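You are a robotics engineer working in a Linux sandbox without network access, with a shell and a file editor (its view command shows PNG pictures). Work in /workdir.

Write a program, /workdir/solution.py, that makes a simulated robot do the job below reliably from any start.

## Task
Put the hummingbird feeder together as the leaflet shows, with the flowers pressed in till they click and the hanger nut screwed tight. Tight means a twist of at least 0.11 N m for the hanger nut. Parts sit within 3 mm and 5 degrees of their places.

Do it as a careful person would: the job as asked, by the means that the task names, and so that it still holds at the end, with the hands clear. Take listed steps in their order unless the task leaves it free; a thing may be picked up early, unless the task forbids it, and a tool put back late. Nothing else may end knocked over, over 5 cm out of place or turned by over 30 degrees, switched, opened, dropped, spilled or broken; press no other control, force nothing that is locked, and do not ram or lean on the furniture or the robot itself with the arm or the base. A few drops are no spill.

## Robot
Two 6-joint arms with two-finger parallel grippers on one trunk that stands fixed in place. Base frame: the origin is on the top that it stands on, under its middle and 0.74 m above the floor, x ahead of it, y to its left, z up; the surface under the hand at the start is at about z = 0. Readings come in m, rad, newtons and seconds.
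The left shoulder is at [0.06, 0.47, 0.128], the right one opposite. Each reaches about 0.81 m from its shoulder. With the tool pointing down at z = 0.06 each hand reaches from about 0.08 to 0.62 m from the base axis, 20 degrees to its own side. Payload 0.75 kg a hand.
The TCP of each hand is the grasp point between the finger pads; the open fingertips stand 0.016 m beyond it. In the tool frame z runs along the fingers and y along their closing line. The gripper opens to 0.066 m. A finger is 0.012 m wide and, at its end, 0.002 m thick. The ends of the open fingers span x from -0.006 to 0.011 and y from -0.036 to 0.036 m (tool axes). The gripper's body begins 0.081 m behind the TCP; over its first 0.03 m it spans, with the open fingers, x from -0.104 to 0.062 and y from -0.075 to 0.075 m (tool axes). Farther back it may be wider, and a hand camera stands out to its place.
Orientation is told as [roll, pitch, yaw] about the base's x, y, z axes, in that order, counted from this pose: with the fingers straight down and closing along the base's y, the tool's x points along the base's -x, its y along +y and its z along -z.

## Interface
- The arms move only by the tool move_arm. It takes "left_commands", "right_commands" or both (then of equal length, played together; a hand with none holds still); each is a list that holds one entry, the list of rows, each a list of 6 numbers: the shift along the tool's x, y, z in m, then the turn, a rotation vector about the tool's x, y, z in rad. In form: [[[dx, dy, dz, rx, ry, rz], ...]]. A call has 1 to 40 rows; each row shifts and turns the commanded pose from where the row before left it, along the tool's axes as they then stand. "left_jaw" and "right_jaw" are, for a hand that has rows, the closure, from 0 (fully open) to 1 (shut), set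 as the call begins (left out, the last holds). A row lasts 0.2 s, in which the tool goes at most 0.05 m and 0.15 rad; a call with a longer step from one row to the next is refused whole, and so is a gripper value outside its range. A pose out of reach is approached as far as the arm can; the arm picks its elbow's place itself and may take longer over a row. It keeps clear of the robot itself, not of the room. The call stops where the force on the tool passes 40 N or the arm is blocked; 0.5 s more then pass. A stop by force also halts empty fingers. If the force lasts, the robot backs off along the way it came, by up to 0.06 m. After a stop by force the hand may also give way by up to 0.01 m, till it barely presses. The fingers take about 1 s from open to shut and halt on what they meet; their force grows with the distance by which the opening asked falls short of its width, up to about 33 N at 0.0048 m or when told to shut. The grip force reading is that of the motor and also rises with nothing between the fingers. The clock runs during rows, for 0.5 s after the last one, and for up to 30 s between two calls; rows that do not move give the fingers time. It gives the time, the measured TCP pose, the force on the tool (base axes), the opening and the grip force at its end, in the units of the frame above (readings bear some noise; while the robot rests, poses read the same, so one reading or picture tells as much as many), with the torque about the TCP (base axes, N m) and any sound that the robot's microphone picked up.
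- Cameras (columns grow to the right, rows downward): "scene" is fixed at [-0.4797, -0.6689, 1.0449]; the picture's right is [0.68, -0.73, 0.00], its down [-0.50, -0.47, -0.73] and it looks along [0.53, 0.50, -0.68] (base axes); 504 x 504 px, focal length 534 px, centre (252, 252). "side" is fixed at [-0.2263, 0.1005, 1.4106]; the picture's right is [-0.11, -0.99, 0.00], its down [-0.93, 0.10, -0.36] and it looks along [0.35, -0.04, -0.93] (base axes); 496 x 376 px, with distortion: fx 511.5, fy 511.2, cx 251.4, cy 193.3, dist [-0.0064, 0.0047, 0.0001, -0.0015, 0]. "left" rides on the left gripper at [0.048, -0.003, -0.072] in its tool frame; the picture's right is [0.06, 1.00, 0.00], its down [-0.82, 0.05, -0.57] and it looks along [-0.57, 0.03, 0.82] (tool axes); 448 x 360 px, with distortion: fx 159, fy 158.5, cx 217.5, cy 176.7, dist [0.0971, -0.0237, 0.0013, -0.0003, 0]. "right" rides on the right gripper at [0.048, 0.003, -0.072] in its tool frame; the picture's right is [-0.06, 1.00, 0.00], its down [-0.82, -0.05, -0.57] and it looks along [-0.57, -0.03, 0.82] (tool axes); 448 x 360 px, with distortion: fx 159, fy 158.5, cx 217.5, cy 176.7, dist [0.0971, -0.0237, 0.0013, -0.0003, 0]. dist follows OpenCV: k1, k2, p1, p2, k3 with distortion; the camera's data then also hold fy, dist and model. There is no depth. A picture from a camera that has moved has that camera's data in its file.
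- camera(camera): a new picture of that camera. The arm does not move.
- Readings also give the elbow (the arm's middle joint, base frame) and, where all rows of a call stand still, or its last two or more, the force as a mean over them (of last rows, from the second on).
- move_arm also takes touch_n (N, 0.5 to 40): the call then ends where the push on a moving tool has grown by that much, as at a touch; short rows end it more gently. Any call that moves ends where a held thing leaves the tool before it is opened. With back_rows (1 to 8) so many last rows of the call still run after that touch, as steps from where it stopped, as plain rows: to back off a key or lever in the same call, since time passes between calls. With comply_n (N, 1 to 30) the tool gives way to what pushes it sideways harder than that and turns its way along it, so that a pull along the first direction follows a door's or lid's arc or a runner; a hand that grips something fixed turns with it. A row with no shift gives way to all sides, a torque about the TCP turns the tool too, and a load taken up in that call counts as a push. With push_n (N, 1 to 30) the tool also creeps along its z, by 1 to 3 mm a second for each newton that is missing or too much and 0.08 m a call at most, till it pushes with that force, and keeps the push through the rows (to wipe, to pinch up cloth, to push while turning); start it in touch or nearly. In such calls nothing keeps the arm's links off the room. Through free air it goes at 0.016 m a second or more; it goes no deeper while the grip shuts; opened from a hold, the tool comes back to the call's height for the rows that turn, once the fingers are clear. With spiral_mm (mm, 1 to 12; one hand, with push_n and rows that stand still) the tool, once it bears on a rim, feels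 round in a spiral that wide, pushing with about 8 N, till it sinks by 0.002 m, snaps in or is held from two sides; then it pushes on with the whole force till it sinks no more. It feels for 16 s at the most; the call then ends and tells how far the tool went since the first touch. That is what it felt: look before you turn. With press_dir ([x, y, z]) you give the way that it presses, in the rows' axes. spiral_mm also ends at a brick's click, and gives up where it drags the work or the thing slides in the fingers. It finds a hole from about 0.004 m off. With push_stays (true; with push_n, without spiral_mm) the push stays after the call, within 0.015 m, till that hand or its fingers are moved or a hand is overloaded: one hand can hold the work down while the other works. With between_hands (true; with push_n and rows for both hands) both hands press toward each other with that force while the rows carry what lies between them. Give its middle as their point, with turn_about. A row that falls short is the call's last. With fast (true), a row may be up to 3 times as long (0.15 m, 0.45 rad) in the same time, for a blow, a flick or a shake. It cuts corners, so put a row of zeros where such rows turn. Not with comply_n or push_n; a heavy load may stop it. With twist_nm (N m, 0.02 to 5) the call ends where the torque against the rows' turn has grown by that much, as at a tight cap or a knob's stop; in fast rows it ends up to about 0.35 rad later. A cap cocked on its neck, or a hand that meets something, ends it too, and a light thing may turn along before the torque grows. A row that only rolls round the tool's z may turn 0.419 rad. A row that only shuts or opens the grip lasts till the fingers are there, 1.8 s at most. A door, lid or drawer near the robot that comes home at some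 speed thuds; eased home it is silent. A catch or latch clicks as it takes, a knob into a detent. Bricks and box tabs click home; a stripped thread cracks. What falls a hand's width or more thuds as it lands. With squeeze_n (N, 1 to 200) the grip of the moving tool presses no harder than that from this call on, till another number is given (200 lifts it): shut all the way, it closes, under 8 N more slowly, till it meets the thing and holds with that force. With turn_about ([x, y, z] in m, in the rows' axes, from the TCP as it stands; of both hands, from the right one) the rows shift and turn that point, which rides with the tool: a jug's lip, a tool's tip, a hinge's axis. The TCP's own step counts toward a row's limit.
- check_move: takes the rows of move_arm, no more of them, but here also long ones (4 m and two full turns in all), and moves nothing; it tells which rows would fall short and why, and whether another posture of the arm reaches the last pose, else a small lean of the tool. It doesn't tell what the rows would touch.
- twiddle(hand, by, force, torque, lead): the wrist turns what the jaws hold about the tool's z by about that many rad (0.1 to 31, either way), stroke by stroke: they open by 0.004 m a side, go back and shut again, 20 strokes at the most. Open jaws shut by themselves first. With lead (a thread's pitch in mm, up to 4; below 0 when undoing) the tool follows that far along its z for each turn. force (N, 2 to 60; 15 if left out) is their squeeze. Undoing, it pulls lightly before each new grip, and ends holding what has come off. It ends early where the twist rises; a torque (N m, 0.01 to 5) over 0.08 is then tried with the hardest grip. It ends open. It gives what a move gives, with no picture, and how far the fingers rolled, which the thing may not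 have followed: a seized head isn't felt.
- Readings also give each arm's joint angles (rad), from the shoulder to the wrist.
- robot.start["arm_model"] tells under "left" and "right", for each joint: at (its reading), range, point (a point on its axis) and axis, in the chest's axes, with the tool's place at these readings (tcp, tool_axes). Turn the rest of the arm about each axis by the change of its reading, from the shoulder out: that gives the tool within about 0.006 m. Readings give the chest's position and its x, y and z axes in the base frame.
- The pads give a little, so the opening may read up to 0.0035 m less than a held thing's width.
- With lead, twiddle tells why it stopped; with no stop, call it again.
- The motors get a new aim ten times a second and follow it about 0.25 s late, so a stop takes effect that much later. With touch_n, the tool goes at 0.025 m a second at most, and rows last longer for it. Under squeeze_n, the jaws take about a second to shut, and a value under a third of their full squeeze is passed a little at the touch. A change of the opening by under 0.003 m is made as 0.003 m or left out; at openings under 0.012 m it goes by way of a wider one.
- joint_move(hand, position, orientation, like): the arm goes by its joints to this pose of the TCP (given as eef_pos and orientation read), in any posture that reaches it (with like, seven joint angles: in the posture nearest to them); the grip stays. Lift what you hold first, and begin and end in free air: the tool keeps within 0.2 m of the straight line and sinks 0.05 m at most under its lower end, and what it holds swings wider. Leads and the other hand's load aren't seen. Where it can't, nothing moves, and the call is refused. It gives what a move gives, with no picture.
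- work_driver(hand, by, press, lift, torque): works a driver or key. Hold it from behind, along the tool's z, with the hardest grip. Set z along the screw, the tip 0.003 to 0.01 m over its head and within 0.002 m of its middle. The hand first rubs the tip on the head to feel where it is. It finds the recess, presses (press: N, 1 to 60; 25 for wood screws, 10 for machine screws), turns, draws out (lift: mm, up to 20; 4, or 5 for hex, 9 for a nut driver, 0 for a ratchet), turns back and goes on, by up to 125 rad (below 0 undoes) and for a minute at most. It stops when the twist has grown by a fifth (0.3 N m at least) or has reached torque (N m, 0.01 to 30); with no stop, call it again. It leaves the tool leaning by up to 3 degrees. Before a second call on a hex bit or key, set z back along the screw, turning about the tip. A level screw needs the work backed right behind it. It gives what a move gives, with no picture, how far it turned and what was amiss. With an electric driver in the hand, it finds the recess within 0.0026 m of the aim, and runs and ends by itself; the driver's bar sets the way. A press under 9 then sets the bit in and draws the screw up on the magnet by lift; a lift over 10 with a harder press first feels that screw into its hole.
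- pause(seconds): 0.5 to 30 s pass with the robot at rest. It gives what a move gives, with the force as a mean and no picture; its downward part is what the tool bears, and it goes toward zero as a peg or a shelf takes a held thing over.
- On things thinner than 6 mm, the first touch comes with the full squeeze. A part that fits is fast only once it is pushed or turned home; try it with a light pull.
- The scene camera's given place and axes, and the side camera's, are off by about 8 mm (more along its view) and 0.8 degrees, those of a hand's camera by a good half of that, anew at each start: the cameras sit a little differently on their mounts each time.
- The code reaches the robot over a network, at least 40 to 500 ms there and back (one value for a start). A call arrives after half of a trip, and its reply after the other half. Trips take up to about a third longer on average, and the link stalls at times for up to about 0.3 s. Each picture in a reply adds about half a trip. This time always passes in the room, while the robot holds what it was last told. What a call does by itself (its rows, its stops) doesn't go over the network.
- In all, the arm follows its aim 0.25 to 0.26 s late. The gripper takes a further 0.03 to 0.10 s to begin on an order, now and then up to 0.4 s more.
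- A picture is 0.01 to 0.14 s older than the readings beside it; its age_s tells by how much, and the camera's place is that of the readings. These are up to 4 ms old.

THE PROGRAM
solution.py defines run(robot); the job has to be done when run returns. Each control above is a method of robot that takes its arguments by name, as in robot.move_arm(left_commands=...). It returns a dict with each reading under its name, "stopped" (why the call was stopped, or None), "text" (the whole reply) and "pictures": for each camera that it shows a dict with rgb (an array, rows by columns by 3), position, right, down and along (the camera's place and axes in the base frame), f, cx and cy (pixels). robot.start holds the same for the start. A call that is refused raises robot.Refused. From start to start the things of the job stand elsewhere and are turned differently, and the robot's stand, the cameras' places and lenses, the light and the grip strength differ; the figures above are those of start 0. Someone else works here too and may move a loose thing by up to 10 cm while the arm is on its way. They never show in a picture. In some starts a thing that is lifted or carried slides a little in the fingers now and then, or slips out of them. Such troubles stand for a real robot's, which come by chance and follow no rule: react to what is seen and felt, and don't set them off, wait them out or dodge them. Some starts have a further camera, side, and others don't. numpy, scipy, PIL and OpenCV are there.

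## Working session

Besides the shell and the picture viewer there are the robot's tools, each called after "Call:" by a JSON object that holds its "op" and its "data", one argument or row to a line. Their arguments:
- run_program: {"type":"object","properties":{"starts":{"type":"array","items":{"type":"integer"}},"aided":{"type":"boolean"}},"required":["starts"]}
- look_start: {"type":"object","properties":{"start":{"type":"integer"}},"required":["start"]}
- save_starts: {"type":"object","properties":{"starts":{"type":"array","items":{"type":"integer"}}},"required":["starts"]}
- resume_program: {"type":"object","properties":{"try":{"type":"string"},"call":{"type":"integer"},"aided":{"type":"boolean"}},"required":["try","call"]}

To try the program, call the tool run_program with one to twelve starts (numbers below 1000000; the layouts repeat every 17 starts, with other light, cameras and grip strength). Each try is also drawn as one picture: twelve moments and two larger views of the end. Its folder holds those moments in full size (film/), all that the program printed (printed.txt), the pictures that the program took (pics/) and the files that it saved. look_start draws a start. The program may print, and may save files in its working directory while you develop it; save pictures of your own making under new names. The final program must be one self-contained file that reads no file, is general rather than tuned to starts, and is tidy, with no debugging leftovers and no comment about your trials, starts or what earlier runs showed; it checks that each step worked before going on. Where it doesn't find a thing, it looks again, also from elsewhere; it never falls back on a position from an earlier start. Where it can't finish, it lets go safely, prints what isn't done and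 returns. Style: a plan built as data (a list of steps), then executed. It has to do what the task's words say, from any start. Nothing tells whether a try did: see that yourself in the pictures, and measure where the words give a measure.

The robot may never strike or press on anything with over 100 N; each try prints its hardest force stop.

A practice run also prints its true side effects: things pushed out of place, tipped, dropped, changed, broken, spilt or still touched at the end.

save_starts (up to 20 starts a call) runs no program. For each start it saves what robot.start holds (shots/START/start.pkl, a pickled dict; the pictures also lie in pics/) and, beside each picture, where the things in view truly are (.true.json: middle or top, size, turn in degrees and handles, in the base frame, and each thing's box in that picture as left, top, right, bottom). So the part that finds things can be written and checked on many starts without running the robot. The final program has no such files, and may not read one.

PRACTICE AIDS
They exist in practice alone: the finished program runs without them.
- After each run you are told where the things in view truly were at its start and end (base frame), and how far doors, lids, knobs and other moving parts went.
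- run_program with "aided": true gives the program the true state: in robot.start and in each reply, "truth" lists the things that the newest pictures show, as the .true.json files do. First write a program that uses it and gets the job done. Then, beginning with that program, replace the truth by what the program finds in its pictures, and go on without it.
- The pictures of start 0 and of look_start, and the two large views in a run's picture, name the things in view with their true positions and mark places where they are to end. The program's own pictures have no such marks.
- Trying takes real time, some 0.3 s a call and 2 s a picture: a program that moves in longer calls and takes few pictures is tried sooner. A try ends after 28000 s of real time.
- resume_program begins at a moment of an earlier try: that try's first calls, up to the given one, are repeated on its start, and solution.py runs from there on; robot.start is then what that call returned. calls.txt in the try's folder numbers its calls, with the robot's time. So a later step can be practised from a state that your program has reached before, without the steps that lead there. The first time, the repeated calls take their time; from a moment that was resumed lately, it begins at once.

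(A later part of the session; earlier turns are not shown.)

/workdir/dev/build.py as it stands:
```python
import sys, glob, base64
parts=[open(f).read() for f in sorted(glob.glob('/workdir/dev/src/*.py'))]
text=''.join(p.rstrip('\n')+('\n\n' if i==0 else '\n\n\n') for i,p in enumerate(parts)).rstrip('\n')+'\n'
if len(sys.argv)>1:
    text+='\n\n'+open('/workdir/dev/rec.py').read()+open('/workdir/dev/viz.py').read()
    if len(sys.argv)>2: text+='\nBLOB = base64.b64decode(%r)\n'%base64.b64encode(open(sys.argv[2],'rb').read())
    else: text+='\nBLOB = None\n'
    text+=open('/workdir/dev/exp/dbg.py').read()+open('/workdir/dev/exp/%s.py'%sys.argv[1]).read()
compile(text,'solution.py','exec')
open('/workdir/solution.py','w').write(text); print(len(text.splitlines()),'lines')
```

```bash
cd /workdir/dev && cat src/85_job.py
```

```text
# ---------------------------------------------------------------- handling the parts

SPOTS = level_grid([-0.004] * 2, [0.0042] * 2, 0.0005).reshape(-1, 3)
WRIST_TURN = 2.8
TIGHTENING = 0.16  # N m over the twist of the running nut
PUSHES = (5, 24, 10)  # N on the nut while it is run down, turned home and tried


def tight(rises):
    return (rises[-4:] > TIGHTENING).sum() >= 2


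def next_peck(misses):
    """The offset at which a hole is likeliest to be hit, after misses at some others."""
    def catch(spots):
        return np.exp(-(cdist(SPOTS[:, :2], spots[:, :2]) / 0.0015) ** 2)

    chance = np.exp(-(np.linalg.norm(SPOTS, axis=1) / 0.0024) ** 2) * (1 - 0.85 * catch(misses)).prod(1)
    return SPOTS[(chance @ catch(SPOTS)).argmax()]


class Job:
    """The two arms at work on the feeder."""

    def __init__(self, robot):
        self.robot, self.world = robot, World(robot.start)
        self.arms = {hand: Arm(robot, self.world, hand) for hand in HANDS}

    def other(self, arm):
        return next(a for a in self.arms.values() if a is not arm)

    def park(self, arm):
        if np.abs(arm.q - PARKED * mirror(arm.hand)).max() > 0.1:
            arm.travel(PARKED * mirror(arm.hand))

    # Looking

    def look_round(self):
        """Finds the parts, the leaflet and the rack, and learns the arms' errors on the way."""
        world, shots, views = self.world, [], []
        for arm in self.arms.values():
            world.observe(arm.rig, self.robot.start['pictures'][arm.hand])
            arm.line(shifted(arm.tool, np.array([-0.03, 0, max(0.28 - pos(arm.tool)[2], 0.01)])), 0.03)
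        for arm in self.arms.values():
            self.park(arm)
        for arm in self.arms.values():
            for q in survey_joints(arm.rig):
                arm.steer(between(arm.q, q, 0.06))
                shots.append((arm.rig, arm.snap()))
                world.observe(*shots[-1])
            arm.steer(between(arm.q, PARKED * mirror(arm.hand), 0.06))
        for rig, data in shots:
            picture = world.observe(rig, data)
            views.append((rig.camera(), picture))
        for arm in self.arms.values():
            arm.take(arm.reply)
        find_fixtures(world, views)

    def views(self, point, far, count):
        """Looks at a point from several sides, one after another."""
        world, taken = self.world, []
        options = [(arm, q) for arm in self.arms.values() for q in view_joints(Space(world, arm.rig, parked=True), point, far)]
        for _ in range(min(count, len(options))):
            def cost(option):
                arm, q = option
                way = unit(pos(arm.rig.chain(q)[2] @ arm.rig.eye()) - point)
                alike = max((way @ seen for seen in taken), default=0)
                return np.linalg.norm((q - arm.q) * JOINT_LEVERS) + 4 * max(alike - 0.5, 0)

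            arm, q = min(options, key=cost)
            self.look_from(arm, q)
            taken.append(unit(pos(arm.rig.camera()) - point))
            yield arm

    def look_from(self, arm, q):
        self.park(self.other(arm))
        arm.travel(q)
        arm.look()

    def search(self, thing):
        """Looks for a part, one view after another: where it was last, at patches of its colour, all over the table."""
        world, visited = self.world, []
        last = [thing.place()] if thing.known else []
        arms = sorted(self.arms.values(), key=lambda arm: sum(np.linalg.norm(arm.rig.shoulder - place) for place in last))
        lookouts = [(arm, q) for arm in arms for q in survey_joints(arm.rig)]
        while lookouts:
            places = [place for place in last + world.hints[thing.kind][::-1]
                      if all(np.linalg.norm(place - seen) > 0.05 for seen in visited)]
            if places and len(visited) < 5:
                visited.append(places[0])
                yield from self.views(places[0], 0.24, 2 + (len(visited) == 1))
                continue
            arm, q = lookouts.pop(0)
            if Space(world, arm.rig, parked=True).clearance(q, arm.balls()) > 0.015:
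                self.look_from(arm, q)
                yield arm

    def find(self, thing):
        if not thing.sure and not any(thing.sure for _ in self.search(thing)):
            raise Setback(f"the {thing.kind} isn't to be seen")

    def study(self, thing):
        """Judges from close by how a loose part lies; true if that came off."""
        for arm in self.views(thing.place(), 0.2, 2):
            self.world.recheck(arm.rig, arm.picture, thing)
            if thing.judged_from < 0.28:
                return True
        return False

    # Taking and letting go

    def approach(self, thing, seat):
        """Brings a hand before a part and looks at it; gives the arm, its grasp and the seat that it serves, if any."""
        if any(arm.load for arm in self.arms.values()):
            raise Setback('a hand is still full')
        target, seen_by, blind = seat, None, 0
        for _ in range(8):
            if not thing.sure:
                self.find(thing)
                target, seen_by = seat, None
            _, hand, T = best_pick(self.world, thing, seat)
            if hand:
                target = seat
            elif target is not seat:
                _, hand, T = best_pick(self.world, thing, target)
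            if not hand and thing.holder is None and thing.kind != 'basin':
                if thing.judged_from > 0.28 and self.study(thing):
                    continue
                target = best_stopover(self.world, thing, seat)
                _, hand, T = best_pick(self.world, thing, target)
            if not hand:
                break
            arm = self.arms[hand]
            if arm is seen_by and arm.near(backed(T), 0.02, 0.25):
                return arm, T, target
            self.park(self.other(arm))
            opening = widest_opening(Space(self.world, arm.rig, [thing]), thing.kind, T)
            arm.travel(arm.rig.joints_for(backed(T)), jaw=1 - opening / FULL_OPENING)
            picture = arm.look()
            if thing.kind != 'basin':
                self.world.recheck(arm.rig, picture, thing)
                blind += thing.match is None
                thing.misses = int(thing.match is None and blind < 3)
                if thing.misses:
                    arm.rig.shun()
            seen_by = arm
        raise Setback(f"the {thing.kind} can't be got at")

    def grip(self, thing, seat):
        """Closes a hand on a part; gives the arm and the seat to go to."""
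        arm, T, target = self.approach(thing, seat)
        arm.open(widest_opening(Space(self.world, arm.rig, [thing]), thing.kind, T))
        arm.line(backed(T, 0.015))
        arm.settle(backed(T, 0.015), 2 * MM, PAD, tries=6)
        arm.line(T, 0.006)
        arm.settle(T, 1.2 * MM, PAD, tries=4)
        arm.shut()
        if not arm.filled(thing.kind):
            self.let_go(arm, thing)
            arm.look()
            raise Setback(f"the {thing.kind} wasn't gripped")
        local = inv(arm.tool) @ thing.world()
        local = shifted(local, -apply(local, UP * FITS[thing.kind].grip) * [0, 1, 0])
        jolt = spread([1.5 * MM, 1.5 * MM, 0.8 * MM], [0.02, 0.02, 0.15], rot(arm.tool).T)
        self.world.put(thing, arm.rig, arm.tool @ local, pivoted(jolt, pos(local) - PAD))
        return arm, target

    def check_hold(self, arm, thing):
        """Sees how a part sits in the fingers."""
        arm.look()
        if not arm.filled(thing.kind):
            raise Setback(f'the {thing.kind} slipped out of the fingers')

    def lift(self, arm, thing):
        """Raises a part off what it lies on, or off the rod, unless it hangs free."""
        low = Space(self.world, arm.rig).room(arm.tool, arm.balls()) < 0.022
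        height = max(LIFT * low, (ROD_TOP + 0.015 - thing.floor()) * on_rod(self.world, thing))
        if height > 0:
            arm.line(shifted(arm.tool, UP * height), 0.01)
        self.check_hold(arm, thing)

    def let_go(self, arm, thing):
        arm.open(opening_for(thing.kind))
        arm.line(backed(arm.tool), 0.012)

    def put_down(self, arm, thing, frame):
        """Lowers a part on to the table and leaves it there."""
        T = frame @ inv(thing.local)
        arm.line(shifted(T, UP * 0.008), 0.008)
        arm.settle(shifted(T, UP * 0.008), MM, PAD)
        arm.line(shifted(T, -UP * 0.003), 0.003, free=False)
        R = thing.shape.settled(rot(frame))
        self.world.put(thing, None, thing.shape.resting(thing.place(), R), table_spread(thing.shape, R, 0.003, 0.1))
        self.let_go(arm, thing)
        self.world.recheck(arm.rig, arm.look(), thing)

    # Carrying

    def best_frame(self, arm, thing, seat):
        """The best of a seat's frames for the part as it is held."""
        tools = seat.frames @ inv(thing.local)
        merit = seat.rate(Space(self.world, arm.rig, [thing]), thing.kind, tools, margin=0.3)
        merit -= seat.costs + arm.rig.effort(arm.rig.joints_for(shifted(tools, UP * seat.rise)))
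        if thing.kind == 'cover' and seat.final:
            merit[np.arange(len(merit)) % (len(SPINS) // 5) > 0] -= 2.5
        if not np.isfinite(merit).any():
            raise Setback(f"the {thing.kind} can't be put in its place as it is held")
        return seat.frames[merit.argmax()]

    def sight(self, arm, thing, above):
        """Looks at the feeder past the part in the hand, from as near a pose of the tool as will do; true if it is seen."""
        rig, basin = arm.rig, self.world['basin']
        hidden = 1 - np.uint8(arm.picture.blocked)
        blank(hidden, rig.lens, apply(inv(rig.eye()) @ thing.local, thing.shape.hull))
        shifts = np.array([far * heading(spin) + UP * up for far in (0.03, 0.06, 0.1, 0.15, 0.2, 0.25)
                           for spin in SPINS[::2] for up in (-0.08, -0.04, 0.01, 0.06)])
        tools = shifted(above, shifts)
        uv = rig.lens.project(apply(inv(tools @ rig.eye()) @ basin.world(), basin.shape.hull[basin.shape.hull[:, 2] < 0.03][::3]))
        share = (rig.lens.inside(uv, 12) * sample(hidden, uv)).mean(1)
        q = rig.joints_for(tools)
        merit = np.minimum(share, 0.8) - 2 * np.linalg.norm(shifts, axis=1) - 0.5 * rig.distaste(q)
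        merit[~in_range(q, 0.05) | (Space(self.world, rig).clearance(q, arm.balls()) < 0.02)] = -np.inf
        if np.isfinite(merit).any():
            arm.travel(q[merit.argmax()])
        self.check_hold(arm, thing)
        seen = any(part.match for part in basin.with_riders(self.world) if part.big)
        if not seen:
            rig.shun()
        return seen

    def carry(self, arm, thing, seat):
        """Brings a part over its seat, after a look at the feeder; gives the part's pose in the seat."""
        sighted, there = not seat.final, False
        for _ in range(7):
            frame = self.best_frame(arm, thing, seat_of(self.world, thing.kind) if seat.final else seat)
            above = shifted(frame, UP * seat.rise) @ inv(thing.local)
            if not sighted:
                sighted = self.sight(arm, thing, above)
            elif there and arm.near(above, 0.012, 0.15):
                return frame
            else:
                arm.travel(arm.rig.joints_for(above))
                self.check_hold(arm, thing)
                there = True
        raise Setback(f"the {thing.kind} doesn't come over its place")

    def move_feeder(self, shift):
        """Lifts the feeder a little by its rod, and shifts or turns it."""
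        basin = self.world['basin']
        arm, _ = self.grip(basin, shift)
        start = basin.world()
        motions = shift.motions(pos(start), easing(max(np.linalg.norm(shift.by) / 0.008, abs(shift.spin) / 0.07)))
        lifted = shifted(arm.tool, UP * shift.rise)
        arm.line(lifted, 0.004)
        arm.steer(arm.rig.joints_for(motions @ lifted))
        self.check_hold(arm, basin)
        self.put_down(arm, basin, basin.shape.resting(basin.place(), rot(squared(basin))))

    def bring(self, thing):
        """Brings a part over its seat on the feeder, if need be by way of the table; gives the arm."""
        for _ in range(7):
            self.find(thing)
            self.find(self.world['basin'])
            shift = best_shift(self.world, thing, EASY if thing.kind == 'flower' else 0)
            if shift:
                self.move_feeder(shift)
                continue
            arm, seat = self.grip(thing, seat_of(self.world, thing.kind))
            self.lift(arm, thing)
            seat = seat or spare_seat(self.world, thing)
            frame = self.carry(arm, thing, seat)
            if seat.final:
                return arm
            self.put_down(arm, thing, frame)
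        raise Setback(f"the {thing.kind} doesn't get to the feeder")

    # Fitting

    def over_seat(self, thing, tool=None):
        """Where the mouth of a held part is, now or in a pose of the tool, from where it will be in the seat under it."""
        mouth, T = UP * FITS[thing.kind].mouth, thing.world() if tool is None else tool @ thing.local
        return apply(T, mouth) - apply(seat_under(self.world, thing), mouth)

    def tool_over_seat(self, thing, offset):
        return shifted(seat_under(self.world, thing), offset) @ inv(thing.local)

    def peck(self, arm, thing, offset, depth):
        """Lowers a part gently through some offset from its seat to a depth under that; gives where it caught, if it did."""
        level = self.tool_over_seat(thing, offset)
        arm.line(shifted(level, UP * 0.006), 0.006)
        touch = arm.sink(level, apply(thing.local, UP * FITS[thing.kind].mouth), depth)
        if not arm.filled(thing.kind):
            raise Setback(f'the {thing.kind} slipped out of the fingers')
        return None if touch is None else self.over_seat(thing, touch)

    def enter(self, arm, thing, rim):
        """Feels a part past a rim at some height over its seat: it pecks here and there, and looks again now and then."""
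        misses, depth = np.zeros((0, 3)), min(0.006, rim - 0.003)
        for count in range(1, 13):
            level = max(misses[:, 2].max(), rim - 0.0025) if len(misses) else rim
            miss = self.peck(arm, thing, next_peck(misses) + UP * level, depth)
            if miss is None or self.over_seat(thing)[2] < 0.0035 or 'snap' in arm.sounds:
                return
            misses = np.r_[misses, [miss]]
            if count % 3 == 0:
                arm.line(shifted(arm.tool, UP * 0.008), 0.006)
                before = self.over_seat(thing)
                self.check_hold(arm, thing)
                misses += self.over_seat(thing) - before
                if tilt_of(thing.world()) > 12 * DEG:
                    break
        raise Setback(f"the {thing.kind} doesn't go in")

    def descend(self, arm, thing):
        """Takes a part down into its seat, a little at a time so that it can't press hard on the way."""
        def height():
            return self.over_seat(thing)[2]

        arm.sounds = ''
        for rim in [rim for rim in rims(thing.kind) if rim < height() + 0.004] + [0.0]:
            for stop in np.arange(rim + 0.009, height() - 0.008, 0.02)[::-1]:
                arm.line(self.tool_over_seat(thing, UP * stop), 0.008, free=False)
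                if height() > stop + 0.007:
                    self.enter(arm, thing, height())
            if rim:
                self.enter(arm, thing, rim)
        arm.sink(self.tool_over_seat(thing, 0), apply(thing.local, UP * FITS[thing.kind].mouth), 0.001)

    def leave(self, arm, thing, holder):
        """Leaves a part in its seat, and looks at it there."""
        seat = seat_under(self.world, thing)
        if thing.done:
            self.world.put(thing, holder, seat, spread(0.3 * MM, [0.004, 0.004, 0.1]))
        else:
            T = pose(np.r_[pos(seat)[:2], pos(thing.world())[2]], rot(squared(thing)))
            self.world.put(thing, holder, T, spread([0.8 * MM, 0.8 * MM, 2.5 * MM], [0.02, 0.02, 0.05]))
        self.let_go(arm, thing)
        arm.look()

    def stack(self, kind):
        """Slides a part down the rod."""
        thing = self.world[kind]
        arm = self.bring(thing)
        self.descend(arm, thing)
        self.leave(arm, thing, self.world['basin'])
        thing.done = seated(thing)

    def push_home(self, arm, point, forces):
        """Presses ever harder till there is a click."""
        q, at = arm.q.copy(), apply(arm.tool, point)
        for force in forces:
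            if 'snap' in arm.sounds or not arm.press(force, point, q) or np.linalg.norm((apply(arm.tool, point) - at)[:2]) > 0.004:
                break
        arm.press(0, point)
        return 'snap' in arm.sounds

    def poke(self, flower):
        """Presses a flower that sits loose in its hole with the shut fingertips."""
        arm, T, _ = self.approach(flower, Seat(spun(flower.world()), 0.027))
        tip = min(FINGER_ENDS, key=lambda end: apply(T, end)[2])
        T = pose(apply(flower.world(), UP * flower.shape.height) - rot(T) @ tip, rot(T))
        arm.shut()
        arm.sounds = ''
        arm.line(shifted(T, UP * 0.006))
        arm.settle(shifted(T, UP * 0.006), MM, tip)
        arm.line(shifted(T, -UP * 0.004), 0.003, free=False)
        flower.done = self.push_home(arm, tip, (7, 12, 17, 22, 28))
        arm.line(backed(shifted(T, UP * 0.008)))
        arm.look()

    def plant(self):
        """Presses one more flower into the cover."""
        world, cover = self.world, self.world['cover']
        flower = min((t for t in world.all_of('flower') if not t.done),
                     key=lambda t: 0.3 * t.tries + (np.linalg.norm(t.place() - cover.place()) + (not t.sure) * 0.2 if t.known else 0.9))
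        flower.tries += 1
        if flower.sure and seated(flower):
            return self.poke(flower)
        if flower.holder is cover:
            world.release(flower)
        arm = self.bring(flower)
        self.descend(arm, flower)
        if self.over_seat(flower)[2] > 0.005 and 'snap' not in arm.sounds:
            raise Setback("the flower isn't in its hole")
        flower.done = self.push_home(arm, pos(flower.local), (7, 12, 17))
        self.leave(arm, flower, cover)

    def make_room(self):
        """Moves the feeder to where a hand can turn the nut from straight above."""
        self.find(self.world['basin'])
        shift = best_shift(self.world, self.world['nut'], EASY)
        if shift:
            self.move_feeder(shift)

    def sound(self, arm, nut):
        """Touches the rod's tip with the nut's face, beside the bore, and takes the nut's height in the hand from that."""
        rim = FITS['nut'].plug
        if self.peck(arm, nut, arm.tool[:3, 1] * 0.0065 + UP * (rim + 0.002), 0.008) is None:
            raise Setback("the rod's tip isn't where it was seen")
        nut.local = inv(arm.tool) @ shifted(nut.world(), UP * (rim - self.over_seat(nut)[2]))
        arm.line(shifted(arm.tool, UP * 0.006), 0.006)

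    def stroke(self, arm, nut, push, twists):
        """Takes the nut afresh and turns it under a push, as far as the wrist goes or the grip holds; true once it is tight."""
        pad = PAD * [0, 1, 1]
        arm.open(opening_for('nut'))
        arm.roll(-WRIST_TURN - arm.aim[5])
        arm.look()
        R = swing(axis_of(arm.tool), -UP) @ rot(arm.tool)
        arm.settle(pose(apply(nut.world(), UP * FITS['nut'].grip) - R @ pad, R), MM, pad, tries=6)
        arm.shut()
        if not arm.filled('nut'):
            raise Setback("the nut wasn't gripped")
        arm.press(push, pad)
        rises, lowest = np.zeros(1), pos(arm.tool)[2] - 0.005
        while arm.aim[5] < WRIST_TURN - 0.05 and pos(arm.tool)[2] > lowest and not tight(rises):
            stride = 1.4 if pos(nut.local)[2] > NUT_HOME + 0.0025 else 0.28
            step = min(0.08 if rises[-1] > 0.07 or push > PUSHES[0] else stride, WRIST_TURN - arm.aim[5])
            twists.append(arm.roll(step))
            rises = np.r_[rises, twists[-1] - np.percentile(twists, 35)]
            nut.local = shifted(nut.local, -UP * min(step * PITCH / (2 * np.pi), max(pos(nut.local)[2] - NUT_HOME, 0)))
        arm.press(0, pad)
        return tight(rises)

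    def screw(self):
        """Sets the nut on the rod and runs it down, turns it home with the stack pressed together, and tries its twist."""
        world, nut = self.world, self.world['nut']
        if nut.holder is None:
            arm = self.bring(nut)
            self.sound(arm, nut)
            self.descend(arm, nut)
            arm.press(0, PAD)
            world.put(nut, world['basin'], seat_under(world, nut), spread([0.3 * MM, 0.3 * MM, 0.5 * MM], 0.005))
        else:
            arm, T, _ = self.approach(nut, seat_of(world, 'nut'))
            arm.line(T, 0.008)
        twists = []
        nut.done = all(any(self.stroke(arm, nut, push, twists) for _ in range(12)) for push in PUSHES)
        self.let_go(arm, nut)
        arm.look()

    # Setbacks and checks

    def start_afresh(self):
        for arm in self.arms.values():
            arm.rig.shunned.clear()

    def recover(self):
        """Frees the hands after a setback: a part still held is set down, one that has slipped is taken for lost."""
        for arm in self.arms.values():
            thing = arm.load
            arm.rig.shun()
            if thing and not arm.filled(thing.kind):
                self.world.lose(thing, landings(self.world, thing))
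            elif thing and thing.kind == 'basin':
                self.put_down(arm, thing, thing.shape.resting(thing.place(), rot(squared(thing))))
            elif thing:
                self.lift(arm, thing)
                self.put_down(arm, thing, self.carry(arm, thing, spare_seat(self.world, thing)))
            if Space(self.world, arm.rig).clearance(arm.q, arm.balls()) < 0.01 or thing and thing.misses:
                arm.open(min(max(arm.rig.opening + 0.012, opening_for(thing.kind) if thing else 0), FULL_OPENING))
                arm.line(backed(arm.tool))

    def inspect(self):
        """Looks at the finished feeder from two sides, and takes the hands away."""
        list(self.views(self.world['basin'].place(), 0.26, 2))
        self.clear_hands()

    def clear_hands(self):
        for arm in self.arms.values():
            self.park(arm)

    def planted(self):
        return sum(flower.done for flower in self.world.all_of('flower'))
```

```bash
cd /workdir/dev && cat src/90_plan.py src/70_arm.py && python3 build.py full
```

```text
# ---------------------------------------------------------------- the plan

@dataclass
class Step:
    """Something to do, and a test of whether it is done; with no test, it is done once it has gone through."""
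    name: str
    do: Callable
    done: Callable = None
    tries: int = 6
    needed: bool = True


def stacking(kind, name):
    return Step(name, lambda job: job.stack(kind), lambda job: job.world[kind].done)


PLAN = [
    Step('find the parts', Job.look_round, tries=2),
    stacking('cover', 'put the cover on the basin'),
    *[Step(f'press in flower {k} of 5', Job.plant, lambda job, k=k: job.planted() >= k) for k in range(1, 6)],
    stacking('tube', 'put the tube into the collar'),
    stacking('stopper', 'put the stopper into the tube'),
    stacking('shade', 'put the rain shade on'),
    Step('move the feeder within reach from above', Job.make_room, tries=2, needed=False),
    stacking('moat', 'put the ant moat on'),
    Step('screw the hanger nut tight', Job.screw, lambda job: job.world['nut'].done),
    Step('look the feeder over', Job.inspect, tries=2, needed=False),
]


def attempt(action, *arguments):
    """Whether an action goes through without a setback."""
    try:
        action(*arguments)
    except Setback as setback:
        print(f'Setback: {setback}')
        return False
    return True


def carry_out(job, step):
    job.start_afresh()
    for _ in range(step.tries):
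        through = attempt(step.do, job)
        if not through:
            any(attempt(job.recover) for _ in range(3))
        if step.done(job) if step.done else through:
            return True
    return False


def run(robot):
    job = Job(robot)
    for k, step in enumerate(PLAN):
        if not carry_out(job, step) and step.needed:
            attempt(job.clear_hands)
            print('Not done:', '; '.join(left.name for left in PLAN[k:] if left.needed))
            return
    astray = [thing.kind for thing in job.world.things if thing.kind != 'basin' and not seated(thing)]
    print(f'Not seen in place: {", ".join(astray)}' if astray else 'The feeder is put together.')
# ---------------------------------------------------------------- moving an arm

USUAL_SAG, USUAL_SLACK = np.array([[0, -11, -10, 0, 0, 0], [7, 8, 9, 4, 5, 7]]) * 1e-3
STIFFNESS, ELBOW = np.array([43, 290, 240, 10, 37, 10]), 2
CARE = np.array([1, 1, 0.6, 0.04, 0.04, 0.02])  # how much shifts and turns of the tool count against each other


class Setback(Exception):
    """A step didn't work out and may be tried again."""


class Arm:
    """Steers one arm in its joints, each of which trails its aim by a friction lag that is learnt on the way."""

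    def __init__(self, robot, world, hand):
        self.robot, self.world, self.hand, self.rig = robot, world, hand, world.rigs[hand]
        self.reply, self.aim, self.synced, self.picture = robot.start, self.rig.q.copy(), False, None
        self.sag, self.slack, self.sounds = USUAL_SAG.copy(), USUAL_SLACK.copy(), ''

    @property
    def q(self):
        return self.rig.q

    @property
    def tool(self):
        return self.rig.world()

    @property
    def load(self):
        return next((thing for thing in self.world.known() if thing.holder is self.rig), None)

    def reading(self, name):
        return self.reply[f'{self.hand}_{name}']

    def take(self, reply):
        """Takes in the robot's reply; false if the arm didn't get through its rows."""
        self.reply, self.rig.play, self.rig.q = reply, np.zeros(6), read_joints(reply, self.hand)
        self.rig.read(read_tool(reply, self.hand))
        self.rig.opening = self.reading('grip_width')
        self.sounds += ' '.join(line for line in reply['text'].lower().splitlines() if 'sound' in line or 'hear' in line)
        if reply['stopped'] or 'out of reach' in reply['text']:
            self.aim, self.synced = self.q.copy(), False
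            return False
        return True

    def send(self, aims, jaw=None, **options):
        """Commands the poses of these joint angles, a row each; false if the robot stopped on the way."""
        for first in range(0, len(aims), 40):
            part = aims[first:first + 40]
            T = linkage(self.rig.shoulder, np.r_[[self.aim], part])[2]
            steps = inv(T[:-1]) @ T[1:]
            options[self.hand + '_commands'] = [np.c_[pos(steps), log_rot(rot(steps))].round(9).tolist()]
            if jaw is not None:
                options[self.hand + '_jaw'] = float(np.clip(jaw, 0, 1))
            try:
                reply = self.robot.move_arm(**options)
            except self.robot.Refused as refusal:
                raise Setback(f'a move was refused: {refusal}') from None
            self.aim = part[-1].copy()
            if not self.take(reply):
                return False
        return True

    def wait(self, rows=1, **options):
        return self.send(np.tile(self.aim, (rows, 1)), **options)

    def sync(self):
        """Makes the commanded pose known again after a stop, by commanding the present pose outright."""
        q = self.q.copy()
        T = linkage(self.rig.shoulder, q)[2]
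        try:
            reply = self.robot.joint_move(hand=self.hand, position=pos(T).tolist(), like=np.insert(q * mirror(self.hand), 2, 0).tolist(),
                                          orientation=Rotation.from_matrix(rot(T) @ TOOL_DOWN).as_euler('xyz').tolist())
        except self.robot.Refused:
            return
        self.aim, self.synced = q, True
        self.take(reply)

    def steer(self, targets, lead=1.0, free=True, **options):
        """Leads the joints through these angles, with each aim ahead by the lag for the way that the joint turns.
        A move that isn't free may end on something, and teaches the lags only if it gets down to its end."""
        lag = np.clip(self.aim - self.q, self.sag - self.slack, self.sag + self.slack)
        way, turned_at, aims = np.zeros(6), self.q.copy(), []
        for target, later in zip(targets, np.r_[targets[1:], targets[-1:]]):
            moving = np.abs(later - turned_at) > 0.0012
            way, turned_at = np.where(moving, np.sign(later - turned_at), way), np.where(moving, later, turned_at)
            aims.append(target + np.where(way != 0, self.sag + way * self.slack * lead, lag))
        done = self.send(subdivide(self.rig.shoulder, self.aim, np.array(aims)), **options)
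        if done and (free or np.diff(pos(self.rig.chain(np.array([targets[-1], self.q]))[2])[:, 2]) < 0.0015):
            short = np.clip(targets[-1] - self.q, -0.012, 0.012) * (way != 0)
            self.sag = np.clip(self.sag + 0.4 * short, USUAL_SAG - 0.02, USUAL_SAG + 0.02)
            self.slack = np.clip(self.slack + 0.1 * short * way, 0.4 * USUAL_SLACK, 2 * USUAL_SLACK)
        return done

    def miss(self, goal, point=np.zeros(3)):
        """The shift and the turn that would take a point of the tool to where a goal pose has it."""
        return np.r_[apply(goal, point) - apply(self.tool, point), log_rot(rot(goal) @ rot(self.tool).T)]

    def near(self, goal, far, angle):
        off = self.miss(goal)
        return np.linalg.norm(off[:3]) < far and np.linalg.norm(off[3:]) < angle

    def correct(self, goal, point, free=True):
        """A small step that takes a point of the tool to its place, with as little motion of the joints as will do.
        The elbow moves in jerks, so it keeps still unless it has more than a jerk to go."""
        points, axes, T = self.rig.chain(self.q)
        J = twists(axes, points - apply(T, point)) * CARE[:, None]
        step = damped(J, self.miss(goal, point) * CARE)
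        if abs(step[ELBOW]) < 0.02:
            step = damped(J * (np.arange(6) != ELBOW), self.miss(goal, point) * CARE)
        if not self.steer((self.q + step)[None], lead=0.9, free=free):
            raise Setback(f'the {self.hand} hand met something')

    def settle(self, goal, within, point, tries=3):
        for _ in range(tries):
            if np.linalg.norm(self.miss(goal, point) * CARE) > within:
                self.correct(goal, point)

    def sink(self, level, point, depth):
        """Lowers a point of the tool to a depth under a level pose, in small steps that also correct its drift;
        gives the pose in which something began to bear it, if anything did."""
        aim = height = lowest = -self.miss(level, point)[2]
        touch, least = self.tool, self.reading('force')[2]
        while height > -depth:
            aim = min(aim, height) - 0.002
            self.correct(shifted(level, UP * aim), point, free=False)
            height, force = -self.miss(level, point)[2], self.reading('force')[2]
            if height < lowest - 0.0007 and height - aim < 0.012:
                lowest, touch, least = height, self.tool, min(least, force)
            elif force > max(4.5, least + 1.5) or height - aim > 0.009:
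                return touch
        return None

    def line(self, goal, step=0.012, **options):
        """Moves the tool straight to a pose, about a step a row and gently at the end."""
        T = self.tool
        spin = log_rot(rot(goal) @ rot(T).T)
        share = easing(max(np.linalg.norm(pos(goal) - pos(T)) / step, np.linalg.norm(spin) / 0.1))
        targets = self.rig.joints_for(pose(pos(T) + share * (pos(goal) - pos(T)), exp_rot(share * spin) @ rot(T)), self.q)
        room = Space(self.world, self.rig).arm_room(np.r_[[self.q], targets])
        if room.min() < min(room[0], 0) - 0.006:
            raise Setback(f'the {self.hand} arm has no room')
        return self.steer(targets, **options)

    def press(self, force, point, about=None):
        """Has a point of the tool push down with a force, by the joints' stiffness; about are the joint angles to keep to."""
        q = self.q if about is None else about
        points, axes, T = self.rig.chain(q)
        give = -force * np.cross(axes, apply(T, point) - points)[:, 2] / STIFFNESS
        aim = q + self.sag + give + self.slack * np.clip(give / self.slack, -1, 1)
        return self.send(subdivide(self.rig.shoulder, self.aim, np.linspace(self.aim, aim, 4)[1:]))

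    def roll(self, angle):
        """Turns the last joint alone; gives the torque that this joint then bears."""
        turned = self.aim + np.eye(6)[5] * angle
        if not self.send(np.linspace(self.aim, turned, 2 + int(abs(angle) / 0.4))[1:]):
            raise Setback(f'the {self.hand} wrist was stopped')
        return -axis_of(read_tool(self.reply, self.hand)) @ self.reading('ft_torque')

    def open(self, opening=FULL_OPENING):
        for _ in range(4):
            if self.rig.opening < opening - 0.003:
                self.wait(2 + int((opening - self.rig.opening) / 0.015), jaw=1 - opening / FULL_OPENING)

    def shut(self):
        self.wait(3 + int(self.rig.opening / 0.02), jaw=1)

    def balls(self):
        """The fingers and their load."""
        balls, load = finger_balls(self.rig.opening), self.load
        if load is None:
            return balls
        inside = filling(load.shape)
        return np.r_[balls, np.c_[apply(load.local, inside[:, :3]), inside[:, 3]]]

    def filled(self, kind):
        """Whether the fingers stand as far apart as they do on such a part."""
        return max(FITS[kind].width - 0.006, 0.001) < self.rig.opening < FITS[kind].width + 0.003

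    def travel(self, q, **options):
        """Goes round all obstacles to these joint angles."""
        if not self.synced:
            self.sync()
        route = find_route(Space(self.world, self.rig), self.q, q, self.balls())
        if route is None:
            raise Setback(f'the {self.hand} arm has no free way')
        pace = 0.035 if self.load else 0.05
        for a, b in zip(route, route[1:]):
            share = easing(max(np.linalg.norm((b - a) * JOINT_LEVERS) / pace, np.abs(b - a).max() / 0.14))
            if not self.steer(a + share * (b - a), **options):
                raise Setback(f'the {self.hand} arm was stopped on its way')

    def snap(self):
        """A picture from the hand's camera, once the arm is at rest."""
        self.wait()
        data = self.robot.camera(camera=self.hand)['pictures'][self.hand]
        self.rig.note_mount(read_tool(self.reply, self.hand), told_pose(data))
        return data

    def look(self):
        self.picture = self.world.observe(self.rig, self.snap())
        return self.picture


def damped(J, wanted):
    return np.linalg.solve(J.T @ J + 1e-4 * np.eye(6), J.T @ wanted)


def easing(steps):
    """Shares of a way, about so many steps long, that slow down towards its end."""
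    pace = np.r_[0.5, np.ones(int(steps)), [0.5, 0.2] if steps > 1 else []]
    return np.cumsum(pace)[:, None] / pace.sum()


def subdivide(shoulder, first, aims):
    """Puts in rows wherever a step would be longer than the robot takes."""
    aims = np.r_[[first], aims]
    T = linkage(shoulder, aims)[2]
    steps = inv(T[:-1]) @ T[1:]
    counts = 1 + np.maximum(np.linalg.norm(pos(steps), axis=1) / 0.046, np.linalg.norm(log_rot(rot(steps)), axis=1) / 0.138).astype(int)
    return np.concatenate([np.linspace(a, b, count + 1)[1:] for a, b, count in zip(aims, aims[1:], counts)])


2467 lines
```

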